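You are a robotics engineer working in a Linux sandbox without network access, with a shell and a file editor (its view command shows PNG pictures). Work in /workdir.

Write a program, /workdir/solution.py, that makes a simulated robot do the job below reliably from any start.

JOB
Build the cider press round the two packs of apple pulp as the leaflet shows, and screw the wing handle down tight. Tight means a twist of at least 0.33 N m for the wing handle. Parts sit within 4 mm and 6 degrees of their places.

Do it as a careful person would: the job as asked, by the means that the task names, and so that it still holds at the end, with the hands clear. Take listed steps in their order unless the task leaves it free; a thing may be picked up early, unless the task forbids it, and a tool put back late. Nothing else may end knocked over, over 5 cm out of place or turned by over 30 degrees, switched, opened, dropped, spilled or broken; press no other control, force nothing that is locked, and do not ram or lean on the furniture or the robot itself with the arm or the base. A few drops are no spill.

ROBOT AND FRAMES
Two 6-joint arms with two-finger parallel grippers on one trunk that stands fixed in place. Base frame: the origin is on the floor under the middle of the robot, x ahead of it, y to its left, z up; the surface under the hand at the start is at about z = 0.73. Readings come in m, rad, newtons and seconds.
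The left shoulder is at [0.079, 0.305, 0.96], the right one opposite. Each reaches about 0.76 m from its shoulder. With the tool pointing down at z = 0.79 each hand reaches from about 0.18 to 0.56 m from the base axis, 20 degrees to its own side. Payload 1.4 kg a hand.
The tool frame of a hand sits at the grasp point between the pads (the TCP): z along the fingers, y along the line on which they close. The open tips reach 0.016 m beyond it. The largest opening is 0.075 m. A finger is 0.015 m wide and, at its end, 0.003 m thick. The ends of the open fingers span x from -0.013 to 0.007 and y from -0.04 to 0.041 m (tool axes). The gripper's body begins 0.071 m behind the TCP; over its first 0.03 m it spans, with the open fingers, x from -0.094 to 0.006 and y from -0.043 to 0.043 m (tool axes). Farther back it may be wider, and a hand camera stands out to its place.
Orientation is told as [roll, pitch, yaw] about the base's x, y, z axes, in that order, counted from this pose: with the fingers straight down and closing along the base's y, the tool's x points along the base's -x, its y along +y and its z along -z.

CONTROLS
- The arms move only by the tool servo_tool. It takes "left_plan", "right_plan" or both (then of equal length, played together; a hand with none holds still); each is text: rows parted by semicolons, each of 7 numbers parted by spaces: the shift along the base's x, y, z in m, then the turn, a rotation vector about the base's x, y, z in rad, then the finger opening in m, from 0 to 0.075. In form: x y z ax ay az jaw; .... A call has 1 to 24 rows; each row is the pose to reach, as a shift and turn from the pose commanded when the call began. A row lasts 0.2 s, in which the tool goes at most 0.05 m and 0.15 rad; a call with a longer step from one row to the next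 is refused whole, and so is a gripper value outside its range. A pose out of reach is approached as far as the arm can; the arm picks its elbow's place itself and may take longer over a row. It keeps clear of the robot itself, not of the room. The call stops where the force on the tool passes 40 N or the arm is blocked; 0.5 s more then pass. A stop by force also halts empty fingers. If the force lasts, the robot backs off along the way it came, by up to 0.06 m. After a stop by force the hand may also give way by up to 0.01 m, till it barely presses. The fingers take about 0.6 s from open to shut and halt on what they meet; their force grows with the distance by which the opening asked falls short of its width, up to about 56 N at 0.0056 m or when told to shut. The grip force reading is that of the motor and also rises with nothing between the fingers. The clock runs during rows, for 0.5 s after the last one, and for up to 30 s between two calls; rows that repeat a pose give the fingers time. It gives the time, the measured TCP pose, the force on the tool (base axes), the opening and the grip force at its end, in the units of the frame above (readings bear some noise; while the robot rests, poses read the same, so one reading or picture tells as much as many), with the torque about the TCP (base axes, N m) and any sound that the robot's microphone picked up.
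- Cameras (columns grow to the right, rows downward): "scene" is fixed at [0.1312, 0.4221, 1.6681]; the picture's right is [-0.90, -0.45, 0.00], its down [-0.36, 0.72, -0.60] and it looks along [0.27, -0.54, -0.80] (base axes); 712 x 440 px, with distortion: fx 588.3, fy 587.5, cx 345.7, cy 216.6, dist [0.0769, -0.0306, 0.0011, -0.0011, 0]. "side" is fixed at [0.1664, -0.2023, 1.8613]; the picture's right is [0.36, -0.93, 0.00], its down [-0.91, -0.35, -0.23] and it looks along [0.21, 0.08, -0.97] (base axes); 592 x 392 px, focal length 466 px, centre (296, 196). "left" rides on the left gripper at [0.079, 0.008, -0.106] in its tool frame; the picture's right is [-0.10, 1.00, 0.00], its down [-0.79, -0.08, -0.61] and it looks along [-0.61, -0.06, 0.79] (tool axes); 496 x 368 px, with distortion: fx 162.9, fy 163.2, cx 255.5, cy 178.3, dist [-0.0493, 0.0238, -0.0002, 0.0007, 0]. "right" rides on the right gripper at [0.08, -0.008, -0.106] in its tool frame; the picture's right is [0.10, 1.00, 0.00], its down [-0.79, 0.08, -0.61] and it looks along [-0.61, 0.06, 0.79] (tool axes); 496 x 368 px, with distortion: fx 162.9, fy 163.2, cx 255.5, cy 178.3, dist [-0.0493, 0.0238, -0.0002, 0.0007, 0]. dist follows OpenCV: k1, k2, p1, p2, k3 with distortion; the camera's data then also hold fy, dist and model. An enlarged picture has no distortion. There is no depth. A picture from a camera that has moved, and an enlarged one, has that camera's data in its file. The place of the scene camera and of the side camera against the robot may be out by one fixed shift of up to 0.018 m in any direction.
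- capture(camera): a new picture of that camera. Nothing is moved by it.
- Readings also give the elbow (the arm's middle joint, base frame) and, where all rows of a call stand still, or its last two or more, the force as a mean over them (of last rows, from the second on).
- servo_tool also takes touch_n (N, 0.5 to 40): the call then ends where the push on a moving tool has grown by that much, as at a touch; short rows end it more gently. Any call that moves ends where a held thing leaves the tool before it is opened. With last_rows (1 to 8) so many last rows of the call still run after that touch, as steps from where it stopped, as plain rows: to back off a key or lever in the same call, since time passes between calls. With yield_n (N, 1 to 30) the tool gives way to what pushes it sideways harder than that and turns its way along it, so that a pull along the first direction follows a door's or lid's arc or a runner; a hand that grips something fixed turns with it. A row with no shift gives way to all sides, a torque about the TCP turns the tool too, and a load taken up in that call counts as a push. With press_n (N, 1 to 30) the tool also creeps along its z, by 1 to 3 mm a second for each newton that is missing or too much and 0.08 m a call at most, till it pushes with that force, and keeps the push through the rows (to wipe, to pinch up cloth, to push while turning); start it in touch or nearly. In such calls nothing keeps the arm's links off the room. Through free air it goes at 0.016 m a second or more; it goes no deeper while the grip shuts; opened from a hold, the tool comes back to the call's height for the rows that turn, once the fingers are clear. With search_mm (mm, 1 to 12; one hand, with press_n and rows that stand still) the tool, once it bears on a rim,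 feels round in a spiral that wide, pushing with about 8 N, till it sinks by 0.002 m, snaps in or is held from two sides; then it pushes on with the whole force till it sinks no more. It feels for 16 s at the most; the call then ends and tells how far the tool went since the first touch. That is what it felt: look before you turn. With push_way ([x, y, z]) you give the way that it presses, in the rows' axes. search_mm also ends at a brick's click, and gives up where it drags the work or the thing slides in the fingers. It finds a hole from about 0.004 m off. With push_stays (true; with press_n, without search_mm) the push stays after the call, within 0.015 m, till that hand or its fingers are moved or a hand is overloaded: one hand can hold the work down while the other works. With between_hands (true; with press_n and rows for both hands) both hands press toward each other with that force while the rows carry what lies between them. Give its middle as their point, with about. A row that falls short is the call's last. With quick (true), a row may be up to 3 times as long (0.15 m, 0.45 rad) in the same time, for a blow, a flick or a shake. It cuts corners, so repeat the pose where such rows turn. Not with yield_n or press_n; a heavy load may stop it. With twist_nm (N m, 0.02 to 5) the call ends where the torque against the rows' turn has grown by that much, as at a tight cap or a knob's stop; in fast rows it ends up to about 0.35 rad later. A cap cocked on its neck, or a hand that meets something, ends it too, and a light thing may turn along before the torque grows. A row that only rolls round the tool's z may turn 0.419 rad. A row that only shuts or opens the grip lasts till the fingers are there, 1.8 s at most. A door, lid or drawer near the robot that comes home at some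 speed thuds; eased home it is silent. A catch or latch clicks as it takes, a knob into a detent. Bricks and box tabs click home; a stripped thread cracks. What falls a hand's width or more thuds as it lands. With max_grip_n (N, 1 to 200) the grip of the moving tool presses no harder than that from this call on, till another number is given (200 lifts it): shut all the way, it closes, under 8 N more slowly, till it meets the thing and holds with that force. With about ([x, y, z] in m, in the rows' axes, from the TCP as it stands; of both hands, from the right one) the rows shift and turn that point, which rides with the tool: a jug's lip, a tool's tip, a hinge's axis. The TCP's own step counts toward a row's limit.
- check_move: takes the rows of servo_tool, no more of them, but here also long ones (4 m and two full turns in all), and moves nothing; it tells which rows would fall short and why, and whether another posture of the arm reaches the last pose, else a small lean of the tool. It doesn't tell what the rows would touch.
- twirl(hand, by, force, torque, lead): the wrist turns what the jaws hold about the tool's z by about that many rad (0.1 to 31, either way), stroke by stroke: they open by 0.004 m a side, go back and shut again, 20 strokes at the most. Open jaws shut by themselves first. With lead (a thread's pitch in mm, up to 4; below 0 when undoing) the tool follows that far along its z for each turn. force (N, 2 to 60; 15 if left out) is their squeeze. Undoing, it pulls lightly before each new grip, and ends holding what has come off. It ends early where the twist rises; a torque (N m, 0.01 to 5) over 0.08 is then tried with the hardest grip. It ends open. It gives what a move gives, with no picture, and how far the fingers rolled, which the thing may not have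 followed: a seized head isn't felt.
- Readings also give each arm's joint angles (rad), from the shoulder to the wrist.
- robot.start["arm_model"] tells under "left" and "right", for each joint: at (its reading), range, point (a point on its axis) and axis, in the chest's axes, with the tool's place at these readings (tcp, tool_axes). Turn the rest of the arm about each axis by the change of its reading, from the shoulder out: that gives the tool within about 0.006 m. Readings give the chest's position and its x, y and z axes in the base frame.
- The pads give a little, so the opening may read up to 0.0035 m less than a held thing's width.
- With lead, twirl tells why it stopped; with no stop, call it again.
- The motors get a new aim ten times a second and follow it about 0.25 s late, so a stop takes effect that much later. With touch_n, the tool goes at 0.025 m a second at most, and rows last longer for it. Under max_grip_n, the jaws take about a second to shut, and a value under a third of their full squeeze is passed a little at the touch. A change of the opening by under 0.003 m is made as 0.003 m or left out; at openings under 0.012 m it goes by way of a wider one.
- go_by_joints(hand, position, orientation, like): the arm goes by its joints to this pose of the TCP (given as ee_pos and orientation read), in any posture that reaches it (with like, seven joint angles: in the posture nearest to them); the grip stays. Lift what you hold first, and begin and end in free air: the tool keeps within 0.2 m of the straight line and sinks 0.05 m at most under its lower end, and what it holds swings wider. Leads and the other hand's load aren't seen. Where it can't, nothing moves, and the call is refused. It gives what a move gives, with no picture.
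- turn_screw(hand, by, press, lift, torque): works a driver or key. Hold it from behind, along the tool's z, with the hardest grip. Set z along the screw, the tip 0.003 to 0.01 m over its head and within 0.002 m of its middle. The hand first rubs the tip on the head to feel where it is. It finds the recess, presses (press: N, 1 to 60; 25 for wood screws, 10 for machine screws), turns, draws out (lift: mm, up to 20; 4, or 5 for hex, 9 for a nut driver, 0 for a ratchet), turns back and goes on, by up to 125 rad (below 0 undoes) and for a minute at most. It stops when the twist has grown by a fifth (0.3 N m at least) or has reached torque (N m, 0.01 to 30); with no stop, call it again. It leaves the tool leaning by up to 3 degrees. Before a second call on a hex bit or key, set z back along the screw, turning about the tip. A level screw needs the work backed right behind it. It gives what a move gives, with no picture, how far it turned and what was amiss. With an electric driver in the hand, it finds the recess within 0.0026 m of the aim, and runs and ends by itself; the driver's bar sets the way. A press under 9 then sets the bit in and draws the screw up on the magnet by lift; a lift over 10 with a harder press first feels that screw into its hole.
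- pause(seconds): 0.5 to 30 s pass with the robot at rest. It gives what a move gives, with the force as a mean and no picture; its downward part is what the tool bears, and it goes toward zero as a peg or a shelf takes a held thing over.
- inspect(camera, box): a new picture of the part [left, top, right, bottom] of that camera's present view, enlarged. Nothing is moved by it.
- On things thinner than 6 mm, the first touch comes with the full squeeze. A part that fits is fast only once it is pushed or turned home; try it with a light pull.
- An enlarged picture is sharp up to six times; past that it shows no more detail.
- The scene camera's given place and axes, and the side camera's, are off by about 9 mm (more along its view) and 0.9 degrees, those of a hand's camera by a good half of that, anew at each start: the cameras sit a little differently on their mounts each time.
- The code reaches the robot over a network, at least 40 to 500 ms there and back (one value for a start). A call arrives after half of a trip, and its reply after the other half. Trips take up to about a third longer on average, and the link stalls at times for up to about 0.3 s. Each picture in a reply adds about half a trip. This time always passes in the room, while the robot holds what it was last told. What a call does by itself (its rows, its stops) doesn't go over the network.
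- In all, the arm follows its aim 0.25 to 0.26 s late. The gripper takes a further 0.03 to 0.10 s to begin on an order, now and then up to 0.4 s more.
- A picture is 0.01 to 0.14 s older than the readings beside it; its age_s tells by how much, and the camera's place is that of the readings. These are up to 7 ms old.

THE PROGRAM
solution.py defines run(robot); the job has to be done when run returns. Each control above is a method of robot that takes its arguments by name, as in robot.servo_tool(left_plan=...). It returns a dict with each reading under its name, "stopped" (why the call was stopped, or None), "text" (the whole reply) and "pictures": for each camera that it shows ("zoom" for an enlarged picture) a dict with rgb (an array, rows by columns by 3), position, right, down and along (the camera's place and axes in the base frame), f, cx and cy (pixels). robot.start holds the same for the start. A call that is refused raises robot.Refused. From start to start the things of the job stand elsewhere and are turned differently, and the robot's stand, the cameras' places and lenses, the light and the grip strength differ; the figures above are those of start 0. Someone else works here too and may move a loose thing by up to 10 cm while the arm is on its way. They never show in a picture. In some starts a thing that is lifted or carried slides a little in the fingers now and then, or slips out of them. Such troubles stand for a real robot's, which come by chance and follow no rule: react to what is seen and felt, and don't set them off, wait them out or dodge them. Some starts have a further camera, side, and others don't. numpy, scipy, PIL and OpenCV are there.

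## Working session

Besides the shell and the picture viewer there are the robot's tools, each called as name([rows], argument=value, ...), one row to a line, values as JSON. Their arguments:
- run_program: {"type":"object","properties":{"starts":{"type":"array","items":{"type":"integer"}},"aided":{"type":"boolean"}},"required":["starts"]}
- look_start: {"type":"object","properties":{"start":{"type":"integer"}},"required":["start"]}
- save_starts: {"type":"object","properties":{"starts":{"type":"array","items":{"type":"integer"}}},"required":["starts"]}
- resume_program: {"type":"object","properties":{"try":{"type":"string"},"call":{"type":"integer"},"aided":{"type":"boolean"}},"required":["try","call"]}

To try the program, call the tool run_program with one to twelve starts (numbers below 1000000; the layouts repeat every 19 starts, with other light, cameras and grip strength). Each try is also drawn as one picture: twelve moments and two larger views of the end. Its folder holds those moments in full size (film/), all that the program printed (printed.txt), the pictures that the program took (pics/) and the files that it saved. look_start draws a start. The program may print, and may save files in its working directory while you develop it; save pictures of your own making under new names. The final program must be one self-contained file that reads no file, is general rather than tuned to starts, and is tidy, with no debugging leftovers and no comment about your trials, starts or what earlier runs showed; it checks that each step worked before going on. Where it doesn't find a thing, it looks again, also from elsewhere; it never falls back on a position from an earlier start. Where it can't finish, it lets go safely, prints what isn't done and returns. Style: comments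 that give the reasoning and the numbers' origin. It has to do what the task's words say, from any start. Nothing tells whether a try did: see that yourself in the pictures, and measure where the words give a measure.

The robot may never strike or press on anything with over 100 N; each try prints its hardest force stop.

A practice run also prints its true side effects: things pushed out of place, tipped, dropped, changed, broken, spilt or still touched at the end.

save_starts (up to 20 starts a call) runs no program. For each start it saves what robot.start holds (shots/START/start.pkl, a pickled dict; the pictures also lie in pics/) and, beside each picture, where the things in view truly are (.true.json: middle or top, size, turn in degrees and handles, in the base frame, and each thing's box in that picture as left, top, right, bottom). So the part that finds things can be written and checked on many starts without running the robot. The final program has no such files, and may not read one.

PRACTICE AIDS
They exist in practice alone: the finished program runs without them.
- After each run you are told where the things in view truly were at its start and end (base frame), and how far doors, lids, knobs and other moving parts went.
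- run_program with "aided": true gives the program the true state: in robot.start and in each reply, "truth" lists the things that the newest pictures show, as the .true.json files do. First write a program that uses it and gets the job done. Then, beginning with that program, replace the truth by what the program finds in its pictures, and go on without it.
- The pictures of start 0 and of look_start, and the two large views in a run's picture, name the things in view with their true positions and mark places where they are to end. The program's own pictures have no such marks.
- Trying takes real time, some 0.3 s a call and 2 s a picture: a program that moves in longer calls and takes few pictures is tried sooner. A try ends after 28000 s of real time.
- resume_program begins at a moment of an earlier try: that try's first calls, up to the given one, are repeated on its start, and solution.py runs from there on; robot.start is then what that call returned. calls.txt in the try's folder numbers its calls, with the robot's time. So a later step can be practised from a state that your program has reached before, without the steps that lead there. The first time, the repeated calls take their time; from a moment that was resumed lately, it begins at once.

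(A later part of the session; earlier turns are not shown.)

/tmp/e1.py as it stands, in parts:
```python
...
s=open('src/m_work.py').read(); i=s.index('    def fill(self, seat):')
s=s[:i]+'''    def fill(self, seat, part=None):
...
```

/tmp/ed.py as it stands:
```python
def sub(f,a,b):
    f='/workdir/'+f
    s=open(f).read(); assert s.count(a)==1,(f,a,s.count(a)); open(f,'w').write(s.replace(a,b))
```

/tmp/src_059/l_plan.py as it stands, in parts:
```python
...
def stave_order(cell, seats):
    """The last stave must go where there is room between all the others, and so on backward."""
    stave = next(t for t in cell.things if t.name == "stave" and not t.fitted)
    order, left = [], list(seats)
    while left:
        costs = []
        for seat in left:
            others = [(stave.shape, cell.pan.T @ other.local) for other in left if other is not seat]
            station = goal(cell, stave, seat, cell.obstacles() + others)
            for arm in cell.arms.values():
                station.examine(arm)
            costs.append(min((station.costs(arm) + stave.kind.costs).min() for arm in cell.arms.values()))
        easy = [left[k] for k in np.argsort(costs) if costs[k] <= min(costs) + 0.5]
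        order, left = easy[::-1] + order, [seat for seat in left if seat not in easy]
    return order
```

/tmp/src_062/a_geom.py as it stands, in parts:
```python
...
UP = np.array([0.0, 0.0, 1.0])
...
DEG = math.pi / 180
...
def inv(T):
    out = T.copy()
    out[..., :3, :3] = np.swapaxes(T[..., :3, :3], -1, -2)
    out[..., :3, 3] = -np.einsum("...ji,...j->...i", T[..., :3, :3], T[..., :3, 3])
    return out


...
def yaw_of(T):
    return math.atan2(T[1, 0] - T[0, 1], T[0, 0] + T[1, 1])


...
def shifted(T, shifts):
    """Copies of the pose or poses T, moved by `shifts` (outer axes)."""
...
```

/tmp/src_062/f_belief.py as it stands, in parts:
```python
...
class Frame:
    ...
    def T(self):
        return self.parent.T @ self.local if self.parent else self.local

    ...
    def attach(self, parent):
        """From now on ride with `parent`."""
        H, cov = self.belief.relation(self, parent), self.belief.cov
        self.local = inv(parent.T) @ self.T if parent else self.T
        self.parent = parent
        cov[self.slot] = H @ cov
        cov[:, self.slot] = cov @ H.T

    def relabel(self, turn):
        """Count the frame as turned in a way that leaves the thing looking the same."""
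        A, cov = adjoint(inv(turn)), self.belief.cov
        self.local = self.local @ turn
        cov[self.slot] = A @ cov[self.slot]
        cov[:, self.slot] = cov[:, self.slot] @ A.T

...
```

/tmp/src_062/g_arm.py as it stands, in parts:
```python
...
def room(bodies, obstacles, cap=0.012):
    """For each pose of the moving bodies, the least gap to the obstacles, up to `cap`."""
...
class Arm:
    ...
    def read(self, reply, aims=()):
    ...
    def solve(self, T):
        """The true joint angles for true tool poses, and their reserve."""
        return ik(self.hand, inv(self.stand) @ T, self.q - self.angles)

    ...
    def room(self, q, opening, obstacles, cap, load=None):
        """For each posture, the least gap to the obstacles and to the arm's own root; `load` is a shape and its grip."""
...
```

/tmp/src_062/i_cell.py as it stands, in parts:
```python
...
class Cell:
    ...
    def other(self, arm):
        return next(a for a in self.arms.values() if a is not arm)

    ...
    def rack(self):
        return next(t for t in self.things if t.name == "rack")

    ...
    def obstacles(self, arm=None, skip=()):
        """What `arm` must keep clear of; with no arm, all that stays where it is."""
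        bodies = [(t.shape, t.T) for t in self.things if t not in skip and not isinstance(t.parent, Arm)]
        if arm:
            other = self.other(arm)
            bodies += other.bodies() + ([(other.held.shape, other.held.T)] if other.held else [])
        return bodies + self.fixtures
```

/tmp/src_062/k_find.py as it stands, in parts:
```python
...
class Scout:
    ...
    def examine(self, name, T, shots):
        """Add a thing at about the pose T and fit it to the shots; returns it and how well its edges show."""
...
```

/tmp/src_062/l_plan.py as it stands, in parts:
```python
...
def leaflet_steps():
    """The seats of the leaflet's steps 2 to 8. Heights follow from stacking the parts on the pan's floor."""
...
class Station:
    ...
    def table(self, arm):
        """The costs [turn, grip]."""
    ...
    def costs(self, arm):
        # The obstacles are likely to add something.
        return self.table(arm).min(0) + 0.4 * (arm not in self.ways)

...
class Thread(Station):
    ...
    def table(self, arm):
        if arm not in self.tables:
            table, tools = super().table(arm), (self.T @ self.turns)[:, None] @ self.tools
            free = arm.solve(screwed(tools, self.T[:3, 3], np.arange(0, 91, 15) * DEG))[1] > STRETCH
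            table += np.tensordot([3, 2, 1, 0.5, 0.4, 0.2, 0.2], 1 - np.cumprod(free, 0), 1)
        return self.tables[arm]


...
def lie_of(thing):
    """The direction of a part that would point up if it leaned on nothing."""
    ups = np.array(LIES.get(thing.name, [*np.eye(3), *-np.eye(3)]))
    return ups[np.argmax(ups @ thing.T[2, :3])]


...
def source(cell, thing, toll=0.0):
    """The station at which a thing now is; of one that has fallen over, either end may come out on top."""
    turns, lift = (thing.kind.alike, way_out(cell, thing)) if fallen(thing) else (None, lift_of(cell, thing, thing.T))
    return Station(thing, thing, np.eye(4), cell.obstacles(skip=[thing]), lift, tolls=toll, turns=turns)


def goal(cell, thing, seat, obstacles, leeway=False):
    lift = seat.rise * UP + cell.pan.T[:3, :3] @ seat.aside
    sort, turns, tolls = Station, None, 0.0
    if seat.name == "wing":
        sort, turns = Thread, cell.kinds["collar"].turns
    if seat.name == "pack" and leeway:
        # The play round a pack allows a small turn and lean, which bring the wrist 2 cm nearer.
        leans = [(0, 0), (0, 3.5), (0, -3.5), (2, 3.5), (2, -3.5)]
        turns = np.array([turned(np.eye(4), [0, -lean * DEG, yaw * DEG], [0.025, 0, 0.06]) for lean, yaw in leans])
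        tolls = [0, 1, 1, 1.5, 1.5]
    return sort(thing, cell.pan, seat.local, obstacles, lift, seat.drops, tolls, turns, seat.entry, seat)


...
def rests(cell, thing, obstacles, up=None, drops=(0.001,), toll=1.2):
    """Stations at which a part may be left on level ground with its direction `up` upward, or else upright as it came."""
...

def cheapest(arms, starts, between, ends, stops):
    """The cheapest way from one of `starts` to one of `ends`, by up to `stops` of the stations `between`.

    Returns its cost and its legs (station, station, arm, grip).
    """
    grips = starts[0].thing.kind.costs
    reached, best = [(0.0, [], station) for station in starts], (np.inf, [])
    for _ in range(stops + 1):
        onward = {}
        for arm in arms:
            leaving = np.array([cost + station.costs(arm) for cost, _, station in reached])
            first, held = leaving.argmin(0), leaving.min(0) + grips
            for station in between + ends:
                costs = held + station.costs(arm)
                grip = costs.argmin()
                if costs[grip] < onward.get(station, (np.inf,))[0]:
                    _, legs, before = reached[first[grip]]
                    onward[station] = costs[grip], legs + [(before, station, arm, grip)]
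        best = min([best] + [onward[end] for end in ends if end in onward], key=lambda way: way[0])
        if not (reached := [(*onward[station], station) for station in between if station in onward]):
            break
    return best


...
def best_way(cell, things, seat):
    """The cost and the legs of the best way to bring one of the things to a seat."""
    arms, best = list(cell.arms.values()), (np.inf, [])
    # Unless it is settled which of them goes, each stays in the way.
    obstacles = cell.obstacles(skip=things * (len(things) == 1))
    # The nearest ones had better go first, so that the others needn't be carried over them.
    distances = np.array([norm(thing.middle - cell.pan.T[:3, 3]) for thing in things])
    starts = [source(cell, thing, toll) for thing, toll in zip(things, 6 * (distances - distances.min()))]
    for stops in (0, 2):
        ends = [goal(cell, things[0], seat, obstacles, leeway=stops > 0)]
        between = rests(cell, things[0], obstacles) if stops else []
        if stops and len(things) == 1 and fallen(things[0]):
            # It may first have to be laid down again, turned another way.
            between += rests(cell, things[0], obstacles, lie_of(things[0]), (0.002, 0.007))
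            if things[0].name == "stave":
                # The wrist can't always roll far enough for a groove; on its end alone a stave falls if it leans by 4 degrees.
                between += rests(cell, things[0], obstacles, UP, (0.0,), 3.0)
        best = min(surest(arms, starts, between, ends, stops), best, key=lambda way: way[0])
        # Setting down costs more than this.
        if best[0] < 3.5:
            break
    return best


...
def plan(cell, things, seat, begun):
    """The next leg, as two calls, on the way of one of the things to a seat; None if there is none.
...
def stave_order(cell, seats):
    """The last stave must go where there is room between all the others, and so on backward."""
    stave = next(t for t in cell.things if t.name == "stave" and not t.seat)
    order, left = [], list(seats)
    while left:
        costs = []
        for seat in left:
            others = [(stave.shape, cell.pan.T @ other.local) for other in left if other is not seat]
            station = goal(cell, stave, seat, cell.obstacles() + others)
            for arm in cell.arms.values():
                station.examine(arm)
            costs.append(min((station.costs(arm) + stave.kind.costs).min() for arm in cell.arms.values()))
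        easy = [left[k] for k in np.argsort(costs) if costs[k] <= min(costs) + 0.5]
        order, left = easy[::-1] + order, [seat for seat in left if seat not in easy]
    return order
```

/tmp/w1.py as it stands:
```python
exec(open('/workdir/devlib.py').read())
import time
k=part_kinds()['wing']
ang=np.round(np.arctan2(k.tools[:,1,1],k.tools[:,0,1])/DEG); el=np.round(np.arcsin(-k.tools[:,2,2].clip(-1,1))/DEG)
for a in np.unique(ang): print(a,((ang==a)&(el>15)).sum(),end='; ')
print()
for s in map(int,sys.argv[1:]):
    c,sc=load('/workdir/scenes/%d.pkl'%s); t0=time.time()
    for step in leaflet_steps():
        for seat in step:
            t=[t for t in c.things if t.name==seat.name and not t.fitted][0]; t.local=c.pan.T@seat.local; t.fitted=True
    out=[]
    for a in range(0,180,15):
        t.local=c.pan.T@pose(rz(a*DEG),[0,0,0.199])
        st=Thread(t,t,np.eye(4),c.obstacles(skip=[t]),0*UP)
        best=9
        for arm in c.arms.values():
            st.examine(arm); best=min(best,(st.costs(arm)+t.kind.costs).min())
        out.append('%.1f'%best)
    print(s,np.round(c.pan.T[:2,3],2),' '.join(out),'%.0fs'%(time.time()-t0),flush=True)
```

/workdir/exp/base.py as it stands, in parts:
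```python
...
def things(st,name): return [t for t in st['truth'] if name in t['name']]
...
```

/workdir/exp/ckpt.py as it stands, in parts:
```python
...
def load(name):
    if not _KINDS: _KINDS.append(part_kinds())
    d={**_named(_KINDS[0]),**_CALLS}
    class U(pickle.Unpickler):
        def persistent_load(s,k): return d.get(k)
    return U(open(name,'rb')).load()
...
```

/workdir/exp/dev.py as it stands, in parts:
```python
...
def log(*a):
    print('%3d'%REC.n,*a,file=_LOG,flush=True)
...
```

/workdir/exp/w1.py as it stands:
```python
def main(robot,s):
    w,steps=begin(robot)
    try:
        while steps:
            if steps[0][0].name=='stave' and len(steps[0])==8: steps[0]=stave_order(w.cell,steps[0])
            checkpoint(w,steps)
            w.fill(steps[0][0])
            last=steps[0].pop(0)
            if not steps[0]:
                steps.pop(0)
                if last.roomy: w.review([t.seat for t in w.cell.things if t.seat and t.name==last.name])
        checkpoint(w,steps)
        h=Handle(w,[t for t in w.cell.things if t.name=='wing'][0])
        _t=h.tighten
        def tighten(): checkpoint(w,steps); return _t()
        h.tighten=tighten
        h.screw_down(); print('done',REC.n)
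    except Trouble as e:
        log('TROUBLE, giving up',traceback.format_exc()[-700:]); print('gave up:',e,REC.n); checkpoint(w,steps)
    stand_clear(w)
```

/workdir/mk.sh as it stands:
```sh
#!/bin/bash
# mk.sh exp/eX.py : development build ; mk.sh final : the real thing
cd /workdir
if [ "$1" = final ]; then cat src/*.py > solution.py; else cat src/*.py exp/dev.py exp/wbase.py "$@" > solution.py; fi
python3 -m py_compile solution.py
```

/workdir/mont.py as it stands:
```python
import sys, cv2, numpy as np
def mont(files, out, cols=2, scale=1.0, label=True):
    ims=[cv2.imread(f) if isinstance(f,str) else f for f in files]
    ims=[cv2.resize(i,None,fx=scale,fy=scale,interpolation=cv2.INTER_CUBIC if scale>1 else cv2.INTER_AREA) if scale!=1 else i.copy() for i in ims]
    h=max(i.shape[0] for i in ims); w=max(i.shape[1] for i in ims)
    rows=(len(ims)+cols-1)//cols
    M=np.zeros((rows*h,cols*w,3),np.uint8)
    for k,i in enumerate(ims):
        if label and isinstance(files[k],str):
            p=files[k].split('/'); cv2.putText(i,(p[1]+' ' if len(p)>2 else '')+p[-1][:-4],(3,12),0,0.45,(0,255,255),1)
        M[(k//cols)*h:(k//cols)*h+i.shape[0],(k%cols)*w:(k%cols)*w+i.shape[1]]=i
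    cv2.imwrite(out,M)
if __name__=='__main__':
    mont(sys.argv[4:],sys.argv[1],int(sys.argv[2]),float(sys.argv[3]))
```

```bash
cd /workdir && python3 /tmp/tr2.py 062_start99 062_start96 062_start100 062_start94 062_start85 062_start97 | cut -c1-165; grep -E "PLAN|TROUBLE|REVIEW|SEATED|Error|line" runs/062_start94/log.txt | cut -c1-220
```

```text
start99 ('pack', 1) e37 o22 d1 c0.2 | hang bel [ 0.6 -0.8 -0.7] true [ 0.8 -0.   0. ] | after bel [ 0.8  0.1 -0.2] true [ 1.8 -0.2  0. ]
start99 ('pack', -1)  ] e37 o12 d1 c0.7 | hang bel [-0.  -0.6 -0.9] true [-0.6  1.1  0. ] | after bel [-1.  -0.6 -0.1] true [-1.5  2.3  0. ]
start99 ('plate', 1) e45 o15 d12 c0.9 | hang bel [ 0.1  0.8 12.4] true [ 0.4 -0.2 14. ] | after bel [-0.8  0.8 -0.3] true [-0.6 -0.   0. ]
start99 ('plate', -1) e67 o22 d12 c1.4 | hang bel [-0.7 -0.  11.5] true [-1.1  1.  12. ] | after bel [-0.7  0.2 -0.3] true [-1.1  1.   0. ]
start96 ('pack', 1) -0.03] e67 o22 d1 c0.3 | hang bel [ 0.2  0.3 -0.4] true [ 0.1 -0.1  0. ] | after bel [ 0.5  0.3 -0. ] true [ 1.1 -0.2  0. ]
start96 ('pack', -1) e37 o12 d5 c0.8 | hang bel [-0.1  0.5 -0.2] true [ 0.2 -0.8  0. ] | after bel [-0.5  0.5 -0. ] true [-0.6  0.3  0. ]
start96 ('plate', 1) -0.  ] e67 o15 d12 c0.9 | hang bel [-0.3 -0.1 11.7] true [-0.3 -0.2 13. ] | after bel [-0.3  0.  -0.8] true [-0.3 -0.2  0. ]
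start96 ('plate', -1) -0.03] e45 o12 d4 c0.6 | hang bel [-0.7 -0.2  7. ] true [-1.   0.2  7. ] | after bel [ 0.1 -0.1 -0.4] true [-0.  0.  0.]
start100 ('pack', 1) e74 o22 d1 c0.3 | hang bel [-0.9 -0.5  0.3] true [0.1 1.5 0. ] | after bel [-0.8  0.2  0.1] true [-0.1  2.4  0. ]
start100 ('pack', -1) e82 o12 d1 c1.4 | hang bel [-0.   0.4 -0.4] true [-1.4 -1.   0. ] | after bel [-0.6  0.2  0.2] true [-1.6 -0.   0. ]
start100 ('plate', 1) -0.01] e37 o15 d12 c0.7 | hang bel [ 0.4  0.1 12.7] true [ 0.8  0.9 14. ] | after bel [-0.2  0.6 -0.9] true [0.6 1.9 0. ]
start100 ('plate', -1) -0.02] e45 o12 d1 c0.5 | hang bel [-0.6 -0.3 -0.1] true [-0.8 -0.6  2. ] | after bel [ 0.  -0.3 -1. ] true [-0.8 -0.6  0. ]
start94 ('pack', 1) ] e22 o22 d1 c0.2 | hang bel [ 0.9  0.1 -1.6] true [1.5 0.3 0. ] | after bel [ 1.1 -0.3 -0.2] true [2.5 0.2 0. ]
start94 ('pack', -1) ] e37 o12 d1 c0.5 | hang bel [-0.3  0.1 -0.4] true [-0.9 -0.3  0. ] | after bel [-0.6  0.1 -0.1] true [-0.9 -0.3  0. ]
 54 PLAN pack 0 left w37 z84: [0.34 0.29] e22 o22 d0 c0.0 > [0.56 0.1 ] e22 o22 d1 c0.2 SEAT  2s
 95 SEATED pack [ 1.1 -0.3 -0.2] [-0.09  0.38 -0.3 ] t 189.0
 95 PLAN none pack [(array([0.384, 0.561, 0.749]), array([ 1.  , -0.01,  0.02]))]
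 95 PLAN push TROUBLE Righting None False left pack [0.384 0.561 0.749] [ 1.   -0.01  0.02] tool [ 0.  0. -1.] by [-14.4  -7.4  -0. ] want [0.378 0.545 0.749] [-0.  -0.   7.3]
118 TROUBLE pushed to [0.38  0.546 0.749] [1.   0.01 0.  ] off [-0.8  -1.01 -4.35] 226.7
118 NOT SEATED, rests at [0.38  0.546 0.749] up [1.   0.01 0.  ]
118 PLAN none pack [(array([0.38 , 0.546, 0.749]), array([1.  , 0.01, 0.  ]))]
118 PLAN push TROUBLE Righting None False left pack [0.38  0.546 0.749] [1.   0.01 0.  ] tool [ 0.28 -0.39 -0.88] by [-9.2  3.6  0. ] want [0.377 0.542 0.749] [-0.   -0.    4.68]
137 TROUBLE pushed to [0.378 0.54  0.749] [ 1.    0.02 -0.  ] off [-0.16 -0.51  0.4 ] 256.3
137 NOT SEATED, rests at [0.378 0.54  0.749] up [ 1.    0.02 -0.  ]
137 PLAN none pack [(array([0.378, 0.54 , 0.749]), array([ 1.  ,  0.02, -0.  ]))]
137 PLAN push TROUBLE Righting None True left pack [0.378 0.54  0.749] [ 1.    0.02 -0.  ] tool [ 0.3  -0.38 -0.88] by [  12.3 -124.8   94.7] want [0.384 0.482 0.785] [89.56  8.84 -0.15]
172 TROUBLE over: same moved [ 2.6 -8.   1. ] up [-0.01  0.    1.  ]
172 TROUBLE pushed to [0.386 0.474 0.786] [-0.01  0.    1.  ] off [ 0.64 -0.11  3.48] 310.1
172 NOT SEATED, rests at [0.386 0.474 0.786] up [-0.01  0.    1.  ]
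172 PLAN pack 180 left w37 z84: [0.36 0.47] e37 o22 d0 c0.1 > [0.51 0.1 ] e37 o12 d1 c0.5 SEAT  2s
211 SEATED pack [-0.6  0.1 -0.1] [ 0.47 -0.65  0.48] t 371.5
216 REVIEW pack moved [-0.2  0.4  0.1] sigma [0.4 0.5 0.5]
216 SEATED pack [-0.4 -0.3 -0. ] [ 0.38 -0.63 -0.19] t 382.3
216 SEATED pack [-0.4 -0.3 -0. ] [ 0.38 -0.63 -0.19] t 382.3
219 REVIEW pack moved [0.5 0.7 0. ] sigma [0.3 0.4 0.4]
219 SEATED pack [ 1.6  0.6 -0.2] [ 0.11  0.21 -0.14] t 382.3
219 SEATED pack [ 1.6  0.6 -0.2] [ 0.11  0.21 -0.14] t 382.3
219 PLAN none stave [(array([0.452, 0.33 , 0.795]), array([-0.,  0.,  1.])), (array([0.44 , 0.419, 0.795]), array([-0.,  0.,  1.]))]
219 TROUBLE, giving up Traceback (most recent call last):
  File "solution.py", line 3562, in main
  File "solution.py", line 3181, in fillTraceback (most recent call last):
  File "/tmp/tr2.py", line 25, in <module>
    n=int(l.split()[0])
ValueError: invalid literal for int() with base 10: 'File'
```

View /workdir/runs/062_start94/film.png

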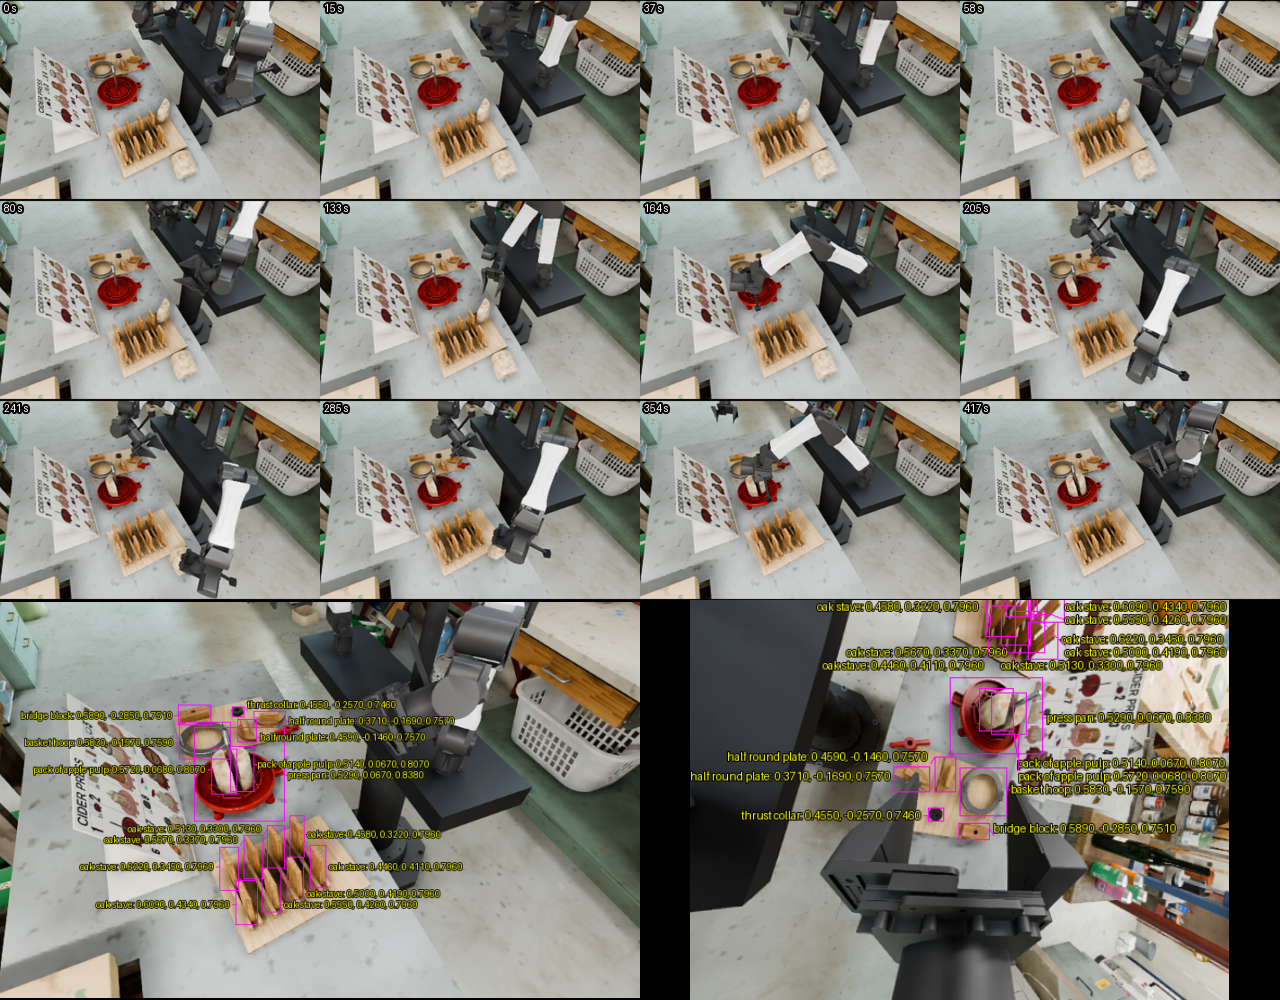

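```bash
cd /workdir && sed -i 's/        n=int(l.split()\[0\])/        if not l.split() or not l.split()[0].isdigit(): continue\n        n=int(l.split()[0])/' /tmp/tr2.py && python3 /tmp/tr2.py 062_start99 062_start96 062_start100 062_start94 062_start85 062_start97 | tail -9 | cut -c1-165; ls runs/062_start94/*.pkl; grep -n "def save\|def load" -A14 exp/dev.py | head -50
```

```text
start85 ('pack', 1) e75 o22 d1 c0.2 | hang bel [ 0.6 -0.  -1.1] true [0.5 1.1 0. ] | after bel [0.6 0.4 0.4] true [0.5 1.1 0. ]
start85 ('pack', -1) e89 o12 d5 c0.7 | hang bel [-1.   0.3 -1.4] true [-0.9  0.8  0. ] | after bel [-1.3  0.   0. ] true [-1.9  0.7  0. ]
start85 ('plate', 1) e37 o15 d12 c0.7 | hang bel [ 0.2 -0.1 11.9] true [ 0.1  1.2 12. ] | after bel [-0.1  0.8 -0.5] true [-0.9  1.1  0. ]
start85 ('plate', -1) e44 o12 d1 c0.3 | hang bel [ 1.3 -0.1 -0.1] true [ 0.7 -0.1  1. ] | after bel [ 1.   0.3 -0.4] true [ 0.7 -0.1  0. ]
start97 ('pack', 1) -0.16] e59 o22 d1 c0.1 | hang bel [ 0.9  0.  -1.1] true [0.6 0.6 1. ] | after bel [ 1.6  0.1 -0.3] true [1.6 0.7 0. ]
start97 ('pack', -1) -0.1 ] e37 o12 d1 c0.5 | hang bel [ 0.3  0.9 -0.4] true [1.1 0.5 0. ] | after bel [ 0.9  0.3 -0.1] true [1.1 0.5 0. ]
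start97 ('plate', 1) -0.13] e67 o15 d12 c0.9 | hang bel [ 0.1 -0.6  9.5] true [-0.8  0.6 11. ] | after bel [-0.2 -0.6 -0.6] true [-0.7 -0.4  0. ]
start97 ('plate', -1) -0.16] e37 o12 d4 c0.4 | hang bel [0.4 0.1 4.1] true [0.7 0.6 6. ] | after bel [ 0.5  0.2 -0.8] true [ 0.8 -0.4  0. ]
rms: servo [0.6 0.4] belief in hand [0.6 0.9] release [0.7 0.6] belief after [0.6 0.9] final [1.2 1. ] max 2.7
runs/062_start94/ck219.pkl
runs/062_start94/ck54.pkl
runs/062_start94/ck95.pkl
runs/062_start94/rec.pkl
```

```bash
cd /workdir && cat devlib.py | head -60; grep -n "save\b\|load\b" exp/dev.py | head
```

```text
import pickle,glob,json,sys,os
for _f in sorted(glob.glob('/workdir/src/*.py')): exec(compile(open(_f).read(),_f,'exec'))
exec(open('/workdir/exp/ckpt.py').read())
from mont import mont
np.set_printoptions(precision=4,suppress=True,linewidth=170)
def loadpics(run):
    log,pics=pickle.load(open(glob.glob(f'/workdir/runs/{run}*/log.pkl')[0],'rb'))
    for p in pics: p['rgb']=cv2.imdecode(p['png'],1)
    return log,pics
def samples(v,shape,T,occ=(),idx=None):
    """T: part in camera frame"""
    eye=inv(T)[:3,3]; P,Dn,ids,sharp=shape.outline(eye)
    Pc=apply(T,P); px=v.project(Pc); t=v.project(Pc+1e-4*Dn@T[:3,:3].T)-px; L=np.linalg.norm(t,axis=1)
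    n=(t/(L[:,None]+1e-12))[:,::-1]*[-1,1]
    if idx is None:
        Ps=apply(T,sharp); dist=np.linalg.norm(Ps,axis=1)
        ok=v.inside(px)&(Pc[:,2]>0.02)&(L>0.25e-4*v.focal[0]/Pc[:,2])
        for sh,To in [(shape,T)]+list(occ):
            Ti=inv(To); ok&=sh.depth(Ti[:3,3],(Ps/dist[:,None])@Ti[:3,:3].T,0.0006)>dist-0.0012
        idx=np.nonzero(ok)[0]
    return Pc[idx],px[idx],n[idx],idx
def jac(v,Pc,c):
    px=v.project(Pc); J=[]
    for k in range(6):
        e=np.eye(3)[k%3]*1e-6
        J.append((v.project(Pc+(e if k<3 else np.cross(e,Pc-c)))-px)/1e-6)
    return np.stack(J,-1)
def bump(T,d,c): return shifted(turned(T,d[3:],c),d[:3])
def match1(v,px,n,sig):
    off,s=v.edges_near(px,n,int(2.5*sig+2)); w=s*np.exp(-0.5*(off/sig)**2); k=w.argmax(1); r=np.arange(len(px))
    return off[r,k],w[r,k]
def refine(v,shape,T,sigs=(6,4,3,2,1.5,1.2,1.2),occ=(),prior=(0.02,0.2)):
    for sig in sigs:
        Pc,px,n,_=samples(v,shape,T,occ)
        if len(px)<10: return T,0
        c=Pc.mean(0); J=np.einsum('nij,ni->nj',jac(v,Pc,c),n); r,w=match1(v,px,n,sig)
        T=bump(T,np.linalg.solve(J.T@(J*w[:,None])/sig**2+np.diag(np.repeat(prior,3)**-2.),J.T@(w*r)/sig**2),c)
    return T,w.mean()
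def draw(v,items,scale=1.0,label='',occ=(),gamma=1.0):
    im=cv2.resize((255*(v.rgb[:,:,::-1]/255.)**gamma).astype(np.uint8),None,fx=scale,fy=scale,interpolation=cv2.INTER_CUBIC)
    for k,(sh,T) in enumerate(items):
        Pc,px,n,_=samples(v,sh,T,[x for j,x in enumerate(items) if j!=k]+list(occ))
        for p in (px+.5)*scale-.5: cv2.circle(im,(int(round(p[0]*16)),int(round(p[1]*16))),8,(0,255,0),-1,cv2.LINE_AA,4)
    cv2.putText(im,label,(3,15),0,0.6,(0,255,255),2); return im
def rectify(v,T,o,a,b,ext,res=0.0002,grid=0.01,gamma=0.7):
    """T part in camera; plane o+s*a+t*b; ext=(s0,s1,t0,t1); t upward in picture"""
    s=np.arange(ext[0],ext[1],res); t=np.arange(ext[3],ext[2],-res); S,Tt=np.meshgrid(s,t)
    P=np.array(o)+S[...,None]*np.array(a)+Tt[...,None]*np.array(b)
    im=cv2.remap(v.rgb[:,:,::-1].copy(),v.project(apply(T,P)).astype(np.float32),None,cv2.INTER_CUBIC)
    im=(255*(im/255.)**gamma).astype(np.uint8); ov=im.copy()
    for g in np.arange(np.ceil(ext[0]/grid),ext[1]/grid):
        x=int(round((g*grid-ext[0])/res)); cv2.line(ov,(x,0),(x,9999),(255,255,0),1); cv2.putText(im,'%d'%round(g*grid*1000),(x+1,10),0,0.35,(255,255,255))
    for g in np.arange(np.ceil(ext[2]/grid),ext[3]/grid):
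        y=int(round((ext[3]-g*grid)/res)); cv2.line(ov,(0,y),(9999,y),(255,255,0),1); cv2.putText(im,'%d'%round(g*grid*1000),(1,y-1),0,0.35,(255,255,255))
    return cv2.addWeighted(im,0.7,ov,0.3,0)
def truth(s):
    d={}
    for f in glob.glob(f'/workdir/shots/{s}/pics/*.true.json'):
        for t in json.load(open(f))['things']: d[(t['name'],tuple(t['centre']))]=t
    return list(d.values())
63:        for t in json.load(open(f))['things']: d[(t['name'],tuple(t['centre']))]=t
```

```bash
cd /workdir && cat exp/ckpt.py; cat > /tmp/d94.py <<'E'
exec(open('/workdir/devlib.py').read())
w,steps=load('/workdir/runs/062_start94/ck219.pkl'); c=w.cell
for t in c.things:
    if t.name in('stave','rack','pack','pan'): print(t.name,t.middle,round(yaw_of(t.T)/DEG,1),getattr(t.parent,'name',None), (inv(c.rack().T)@t.T)[:3,3] if t.name=='stave' else '')
staves=[t for t in c.things if t.name=='stave']
for seat in steps[0]:
    st=goal(c,staves[0],seat,c.obstacles()); out=[]
    for a in c.arms.values():
        r0=st.table(a).min(); st.examine(a); out.append((a.hand,round(r0,2),round((st.costs(a)+staves[0].kind.costs).min(),2),int(np.isfinite(st.costs(a)).sum())))
    print('seat',round(yaw_of(seat.local)/DEG),out)
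for t in staves:
    st=source(c,t); a=c.arms['left']; st.examine(a); print(t.middle,round(st.costs(a).min(),2),int(np.isfinite(st.costs(a)).sum()))
E
python3 /tmp/d94.py
```

```text
import pickle,copyreg,zlib
def _mine(c): return isinstance(c,type) and globals().get(c.__name__) is c and c.__module__==Arm.__module__
def _blank(c): return c.__new__(c)
def _view(d):
    v=View.__new__(View); v.__dict__.update(d); v.rgb=cv2.imdecode(v.rgb,1); v.colour=colour_of(v.rgb); return v
def _named(kinds):
    d={'cls:'+k:v for k,v in globals().items() if _mine(v)}
    d.update({'PALM':PALM,'SH':SHOULDER,'STALK':STALK,'F1':FINGERS[1],'F-1':FINGERS[-1],**{'L%d'%j:s for j,s in LIMBS}})
    for k,v in kinds.items(): d['kind:'+k]=v; d['shape:'+k]=v.shape
    d['kinds']=kinds; d['robot']=globals().get('REC'); return d
class _Call:
    def __init__(s,f): s.f=f
    def __call__(s,*a): return s.f(*a)
_CALLS={'blank':_Call(_blank),'view':_Call(_view)}
def save(name,obj,cell):
    ids={id(v):k for k,v in {**_named(cell.kinds),**_CALLS}.items() if v is not None}
    class P(pickle.Pickler):
        def persistent_id(s,o): return ids.get(id(o))
        def reducer_override(s,o):
            if type(o) is View: return _CALLS['view'],({**o.__dict__,'fields':{},'colour':None,'rgb':cv2.imencode('.png',o.rgb)[1]},)
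            if _mine(type(o)): return _CALLS['blank'],(type(o),),o.__dict__
            return NotImplemented
    with open(name,'wb') as f: P(f).dump(obj)
_KINDS=[]
def load(name):
    if not _KINDS: _KINDS.append(part_kinds())
    d={**_named(_KINDS[0]),**_CALLS}
    class U(pickle.Unpickler):
        def persistent_load(s,k): return d.get(k)
    return U(open(name,'rb')).load()
Cell.jams=[]
pan [0.5233 0.0736 0.8379] 0.7 None 
rack [0.4955 0.3809 0.7447] 7.7 None 
pack [0.5079 0.0737 0.8071] -179.4 pan 
pack [0.5655 0.0747 0.8069] 0.6 pan 
stave [0.452  0.3295 0.795 ] 7.7 rack [-0.05  -0.045  0.008]
stave [0.4399 0.4187 0.7952] 7.7 rack [-0.05   0.045  0.008]
stave [0.5065 0.3369 0.795 ] 7.7 rack [ 0.005 -0.045  0.008]
stave [0.4944 0.4261 0.7952] 7.7 rack [0.005 0.045 0.008]
stave [0.561  0.3443 0.795 ] 7.7 rack [ 0.06  -0.045  0.008]
stave [0.5489 0.4335 0.7951] 7.7 rack [0.06  0.045 0.008]
stave [0.6155 0.3517 0.795 ] 7.7 rack [ 0.115 -0.045  0.008]
stave [0.6034 0.4409 0.7951] 7.7 rack [0.115 0.045 0.008]
seat -23 [('left', np.float64(0.0), np.float64(inf), 0), ('right', np.float64(0.0), np.float64(0.56), 45)]
seat -113 [('left', np.float64(0.0), np.float64(0.6), 98), ('right', np.float64(0.0), np.float64(0.46), 199)]
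seat 68 [('left', np.float64(0.0), np.float64(0.7), 79), ('right', np.float64(0.0), np.float64(2.48), 6)]
seat 112 [('left', np.float64(0.0), np.float64(0.46), 226), ('right', np.float64(0.0), np.float64(0.55), 66)]
seat -67 [('left', np.float64(0.0), np.float64(0.7), 70), ('right', np.float64(0.0), np.float64(0.65), 81)]
seat 158 [('left', np.float64(0.0), np.float64(0.46), 285), ('right', np.float64(0.0), np.float64(0.46), 255)]
seat -158 [('left', np.float64(0.0), np.float64(0.46), 341), ('right', np.float64(0.0), np.float64(0.46), 182)]
seat 23 [('left', np.float64(0.0), np.float64(0.65), 64), ('right', np.float64(0.0), np.float64(inf), 0)]
[0.452  0.3295 0.795 ] 0.0 354
[0.4399 0.4187 0.7952] 0.0 371
[0.5065 0.3369 0.795 ] 0.0 316
[0.4944 0.4261 0.7952] 0.0 302
[0.561  0.3443 0.795 ] 0.0 177
[0.5489 0.4335 0.7951] 0.0 183
[0.6155 0.3517 0.795 ] 0.0 32
[0.6034 0.4409 0.7951] 0.0 30
```

```bash
cd /workdir && grep -h "PLAN stave -2[23] \|PLAN stave 33[78] " runs/0[345]*_start{18,37,94,4,99,11,87,80,23}/log.txt runs/06[02]*_start{99,87}/log.txt 2>/dev/null | cut -c1-150 | tail -22; cat > /tmp/d94b.py <<'E'
exec(open('/workdir/devlib.py').read())
w,steps=load('/workdir/runs/062_start94/ck219.pkl'); c=w.cell
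staves=[t for t in c.things if t.name=='stave']; L,R=c.arms['left'],c.arms['right']
for t in staves:
    st=source(c,t); r0=st.table(R).min(); st.examine(R); print(t.middle,round(r0,2),round(st.costs(R).min(),2),int(np.isfinite(st.costs(R)).sum()))
seat=steps[0][0]; st=goal(c,staves[0],seat,c.obstacles()); tab=st.table(L); turn,grip=np.nonzero(np.isfinite(tab))
tools=st.T@st.turns[turn]@st.tools[grip]; print(len(tools))
q,res=L.solve(shifted(tools,0.009*UP)); op=st.widths[grip]+0.007
names=[t.name for t in c.things]+['table','plate','post']
G=np.array([L.room(q,op,[o],0.008) for o in c.obstacles()])
best=np.argsort(-G.min(0))[:12]
for k in best: print(round(G[:,k].min()*1000,1),names[G[:,k].argmin()],'res %.2f'%res[k],'w',round(st.widths[grip[k]]*1000),tools[k][:3,2],'z',round(1000*st.tools[grip[k]][2,3]))
E
python3 /tmp/d94b.py
```

```text
248 PLAN stave -22 right w11 z106: [0.45 0.31] e0 o22 d0 c1.6 > [0.59 0.03] e0 o22 d1 c0.7 SEAT 1s
237 PLAN stave -22 left w11 z98: [0.44 0.34] e52 o22 d0 c0.0 > [0.45 0.33] e52 o22 d1 c1.3 REST 4s
273 PLAN stave -22 right w11 z111: [0.45 0.31] e0 o22 d0 c3.2 > [0.58 0.04] e0 o22 d1 c0.6 SEAT 2s
411 PLAN stave -22 left w42 z98: [0.57 0.3 ] e22 o22 d0 c0.0 > [0.46 0.28] e22 o22 d1 c1.3 REST 1s
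447 PLAN stave -22 right w11 z111: [0.47 0.28] e15 o22 d0 c0.5 > [0.59 0.01] e15 o22 d5 c0.4 SEAT 1s
131 PLAN stave -22 right w11 z106: [0.46 0.24] e14 o22 d0 c0.0 > [ 0.6  -0.05] e15 o22 d1 c0.2 SEAT  1s
345 PLAN stave -22 left w42 z98: [0.57 0.3 ] e37 o22 d0 c0.0 > [0.46 0.28] e37 o22 d1 c1.3 REST  2s
381 PLAN stave -22 right w11 z111: [0.47 0.28] e15 o22 d0 c0.3 > [0.59 0.01] e14 o22 d9 c0.7 SEAT  1s
474 PLAN stave -22 left w42 z98: [0.57 0.3 ] e22 o22 d0 c0.0 > [0.46 0.28] e22 o22 d1 c1.3 REST  1s
500 PLAN stave -22 right w11 z111: [0.47 0.29] e15 o22 d0 c0.3 > [0.6  0.02] e15 o22 d9 c0.5 SEAT  1s
341 PLAN stave -22 right w11 z111: [0.47 0.29] e15 o22 d0 c0.5 > [0.59 0.01] e15 o22 d1 c0.1 SEAT  1s
373 PLAN stave -22 left w11 z98: [0.46 0.33] e76 o22 d0 c0.0 > [0.46 0.29] e52 o22 d1 c1.3 REST  2s
404 PLAN stave -22 right w11 z111: [0.47 0.28] e15 o22 d0 c0.4 > [0.59 0.01] e15 o22 d1 c0.1 SEAT  2s
131 PLAN stave -22 right w11 z106: [0.46 0.24] e14 o22 d0 c0.1 > [ 0.6  -0.05] e15 o22 d1 c0.3 SEAT  1s
[0.452  0.3295 0.795 ] inf inf 0
[0.4399 0.4187 0.7952] inf inf 0
[0.5065 0.3369 0.795 ] inf inf 0
[0.4944 0.4261 0.7952] inf inf 0
[0.561  0.3443 0.795 ] inf inf 0
[0.5489 0.4335 0.7951] inf inf 0
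[0.6155 0.3517 0.795 ] inf inf 0
[0.6034 0.4409 0.7951] inf inf 0
116
-0.6 pan res 0.58 w 42 [ 0.5964 -0.2387 -0.7664] z 110
-0.6 pan res 0.62 w 42 [ 0.5964 -0.2387 -0.7664] z 93
-3.1 pan res 0.38 w 42 [ 0.4638 -0.1857 -0.8663] z 70
-3.1 pan res 0.61 w 42 [ 0.5964 -0.2387 -0.7664] z 110
-3.1 pan res 0.65 w 42 [ 0.5964 -0.2387 -0.7664] z 93
-3.8 pan res 0.54 w 42 [ 0.5648 -0.2261 -0.7937] z 116
-4.7 pan res 0.42 w 42 [ 0.4638 -0.1857 -0.8663] z 70
-4.7 pan res 0.58 w 42 [ 0.5648 -0.2261 -0.7937] z 103
-5.0 pan res 0.56 w 42 [ 0.5648 -0.2261 -0.7937] z 111
-5.5 pan res 0.61 w 42 [ 0.5648 -0.2261 -0.7937] z 90
-6.5 pack res 0.35 w 42 [ 0.4638 -0.1857 -0.8663] z 53
-7.0 pan res 0.18 w 42 [ 0.9284 -0.3715 -0.0005] z 105
```

```bash
cd /workdir && python3 - <<'E'
exec(open('/tmp/ed.py').read())
sub('src/l_plan.py','''def goal(cell, thing, seat, obstacles, leeway=False):
    lift = seat.rise * UP + cell.pan.T[:3, :3] @ seat.aside
    sort, turns, tolls = Station, None, 0.0
''','''def goal(cell, thing, seat, obstacles, leeway=False, tolls=0.0):
    lift = seat.rise * UP + cell.pan.T[:3, :3] @ seat.aside
    sort, turns = Station, None
''')
sub('src/l_plan.py','''            between += rests(cell, things[0], obstacles, lie_of(things[0]), (0.002, 0.007))
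            if things[0].name == "stave":
                # The wrist can't always roll far enough for a groove; on its end alone a stave falls if it leans by 4 degrees.
                between += rests(cell, things[0], obstacles, UP, (0.0,), 3.0)
''','''            between += rests(cell, things[0], obstacles, lie_of(things[0]), (0.002, 0.007))
        if stops and seat.name == "stave":
            # The grooves may be out of an arm's reach or roll; on its end alone a stave falls if it leans by 4 degrees.
            between += empty_slots(cell, things[0], obstacles) + rests(cell, things[0], obstacles, UP, (0.0,), 3.0)
''')
sub('src/l_plan.py','''def cheapest(arms, starts, between, ends, stops):''','''def empty_slots(cell, stave, obstacles):
    """Stations in the pan's slots, at which one hand may leave a stave for the other."""
    staves = [(t.shape, t.T) for t in cell.things if t.name == "stave"]
    slots = [goal(cell, stave, seat, obstacles, tolls=1.2) for seat in leaflet_steps()[1]]
    return [slot for slot in slots if room([(stave.shape, slot.T[None])], staves, 0.001)[0] > 0]


def cheapest(arms, starts, between, ends, stops):''')
sub('src/l_plan.py','''    stave = next(t for t in cell.things if t.name == "stave" and not t.fitted)'''.replace('fitted','seat')+'''
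    order, left = [], list(seats)
''','''    staves = [t for t in cell.things if t.name == "stave"]
    stave, order, left = staves[0], [], list(seats)
    # An arm that hardly reaches the rack had better do its share while there are slots to hand over in.
    tolls = {arm: min(3.0, *(source(cell, t).table(arm).min() for t in staves)) for arm in cell.arms.values()}
''')
sub('src/l_plan.py','''            costs.append(min((station.costs(arm) + stave.kind.costs).min() for arm in cell.arms.values()))''','''            costs.append(min((station.costs(arm) + stave.kind.costs).min() + toll for arm, toll in tolls.items()))''')
E
cat > /tmp/d94c.py <<'E'
exec(open('/workdir/devlib.py').read())
import time,re
def desc(c):
    T=c.T@c.grip; return '%s e%d o%d d%d c%.1f'%(np.round(T[:2,3],2),math.asin(min(1,-T[2,2]))/DEG,(c.opening-c.width)*1000,c.drop*1000,c.cost)
for run in sys.argv[1:]:
    for f in sorted(glob.glob('/workdir/runs/%s/ck*.pkl'%run),key=lambda f:int(re.findall(r'ck(\d+)',f)[0])):
        w,steps=load(f); c=w.cell
        if steps and steps[0][0].name=='stave' and len(steps[0])==8: break
    old=[round(yaw_of(s.local)/DEG) for s in steps[0]]; seats=stave_order(c,leaflet_steps()[1]); print(run,old,'>',[round(yaw_of(s.local)/DEG) for s in seats])
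    # play it through with exact moves
    for seat in seats:
        part=None; out=[]
        for k in range(4):
            t=time.time(); loose=sorted((t for t in c.things if t.name=='stave' and not t.seat),key=lambda t:t is not part); r=plan(c,loose,seat,part)
            if not r: out.append('NONE'); break
            a,b=r; part=a.station.thing; part.relabel(a.turn); part.attach(None); part.local=b.T
            out.append('%s %.1f>%.1f %s %.0fs'%(a.arm.hand[0],a.cost,b.cost,'' if b.station.seat is seat else 'SLOT%d'%(yaw_of(b.station.seat.local)/DEG) if b.station.seat else 'GROOVE' if b.station.entry else 'END',time.time()-t))
            if b.station.seat is seat: part.seat=seat; break
        print('   ',round(yaw_of(seat.local)/DEG),' | '.join(out))
E
python3 /tmp/d94c.py 062_start94 062_start99 062_start96
```

```text
062_start94 [-23, -113, 68, 112, -67, 158, -158, 23] > [-23, -113, -67, 68, 112, 158, -158, 23]
    -23 l 0.0>1.3 SLOT112 8s | r 0.2>0.2  2s
    -113 l 0.0>0.5  2s
    -67 l 0.6>0.5  1s
    68 l 0.5>0.5  2s
    112 l 0.7>1.5  2s
    158 l 1.0>0.5  4s
    -158 l 0.0>1.9  2s
    23 l 0.0>1.3 GROOVE 4s | l 0.0>0.4  1s
062_start99 [112, -23, -67, -113, 68, 158, 23, -158] > [112, -23, -67, -113, 68, 158, 23, -158]
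    112 l 0.0>0.1  5s
    -23 r 0.5>0.1  1s
    -67 l 0.0>1.3 GROOVE 9s | r 0.4>0.1  3s
    -113 l 0.4>0.5  2s
    68 l 0.4>0.5  1s
    158 l 0.0>1.9  3s
    23 l 0.0>1.3 GROOVE 3s | l 0.0>0.4  1s
    -158 l 0.0>1.9  2s
062_start96 [68, -113, -67, -23, 112, 23, 158, -158] > [68, -113, -67, -23, 112, 23, 158, -158]
    68 l 0.0>0.1  5s
    -113 l 0.0>0.5  3s
    -67 r 0.5>0.8  2s
    -23 l 0.8>0.6  3s
    112 l 0.0>0.4  5s
    23 l 0.5>0.5  2s
    158 l 0.0>2.1  3s
    -158 l 0.0>2.2  2s
```

```bash
cd /workdir && echo "062_start94 219" > resume.txt && ./mk.sh exp/w1.py && python3 - <<'E'
import glob,re
best={}
for d in sorted(glob.glob('runs/0[3-6]*_start*')):
    s=int(d.split('start')[1])
    try: L=open(d+'/log.txt').read()
    except: continue
    if len(re.findall(r'SEATED pack',L))>=2 and 'PLAN stave' in L and len(glob.glob(d+'/ck*.pkl'))>3: best[s%19]=d[5:]
print(len(best),' '.join(best[k] for k in sorted(best)))
open('/tmp/runs19.txt','w').write(' '.join(best[k] for k in sorted(best) if not best[k].startswith('062')))
E
sed -i 's/^    old=\[round/    for t in c.things:\n        if not hasattr(t,"seat"): t.seat=leaflet_steps()[0][0] if t.fitted else None\n    old=[round/' /tmp/d94c.py
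(for r in $(cat /tmp/runs19.txt); do nice python3 /tmp/d94c.py $r 2>&1 | tail -9; done > /tmp/play.txt &)
```

```text
18 043_start76 062_start96 062_start97 043_start79 062_start99 062_start100 060_start102 060_start103 062_start85 043_start86 060_start87 052_start88 052_start89 034_start33 052_start91 052_start92 052_start93 034_start37
```

resume_program(try="062_start94", call=219, aided=true)

```text
start 94: the program ran to its end; ended at 1542 s after 633 calls; force stops 0; side effects: none; picture: runs/063_start94/film.png
truly, at the start (base frame, m): press pan middle [0.529, 0.067, 0.838], turned -89.0 degrees; oak stave middle [0.606, 0.441, 0.796], turned -85.0 degrees; oak stave middle [0.614, 0.351, 0.796], turned -85.0 degrees; oak stave middle [0.552, 0.436, 0.796], turned -85.0 degrees; oak stave middle [0.559, 0.346, 0.796], turned -85.0 degrees; oak stave middle [0.497, 0.431, 0.796], turned -85.0 degrees; oak stave middle [0.505, 0.341, 0.796], turned -85.0 degrees; oak stave middle [0.442, 0.426, 0.796], turned -85.0 degrees; oak stave middle [0.45, 0.337, 0.796], turned -85.0 degrees; pack of apple pulp middle [0.39, 0.553, 0.75], turned 177.0 degrees; half round plate middle [0.459, -0.146, 0.757], turned -90.0 degrees; pack of apple pulp middle [0.37, 0.305, 0.786], turned 45.0 degrees; half round plate middle [0.371, -0.169, 0.757], turned -12.0 degrees; basket hoop middle [0.583, -0.157, 0.759], turned 2.0 degrees; bridge block middle [0.589, -0.285, 0.751], turned -90.0 degrees; thrust collar middle [0.455, -0.257, 0.746], turned 68.0 degrees
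truly, at the end (base frame, m): press pan middle [0.529, 0.067, 0.838], turned -89.0 degrees; oak stave middle [0.598, 0.091, 0.817], turned -66.0 degrees; oak stave middle [0.485, 0.043, 0.817], turned -67.0 degrees; oak stave middle [0.485, 0.089, 0.817], turned 68.0 degrees; oak stave middle [0.517, 0.123, 0.817], turned 24.0 degrees; oak stave middle [0.566, 0.011, 0.817], turned -157.0 degrees; oak stave middle [0.599, 0.044, 0.817], turned -112.0 degrees; oak stave middle [0.564, 0.124, 0.817], turned 158.0 degrees; oak stave middle [0.519, 0.01, 0.817], turned -21.0 degrees; pack of apple pulp middle [0.515, 0.066, 0.807], turned 91.0 degrees; half round plate middle [0.572, 0.064, 0.872], turned -90.0 degrees; pack of apple pulp middle [0.571, 0.066, 0.807], turned -91.0 degrees; half round plate middle [0.513, 0.065, 0.872], turned 90.0 degrees; basket hoop middle [0.543, 0.067, 0.881], turned 91.0 degrees; bridge block middle [0.542, 0.066, 0.903], turned -90.0 degrees; thrust collar middle [0.543, 0.066, 0.922], turned 90.0 degrees
done 850
```

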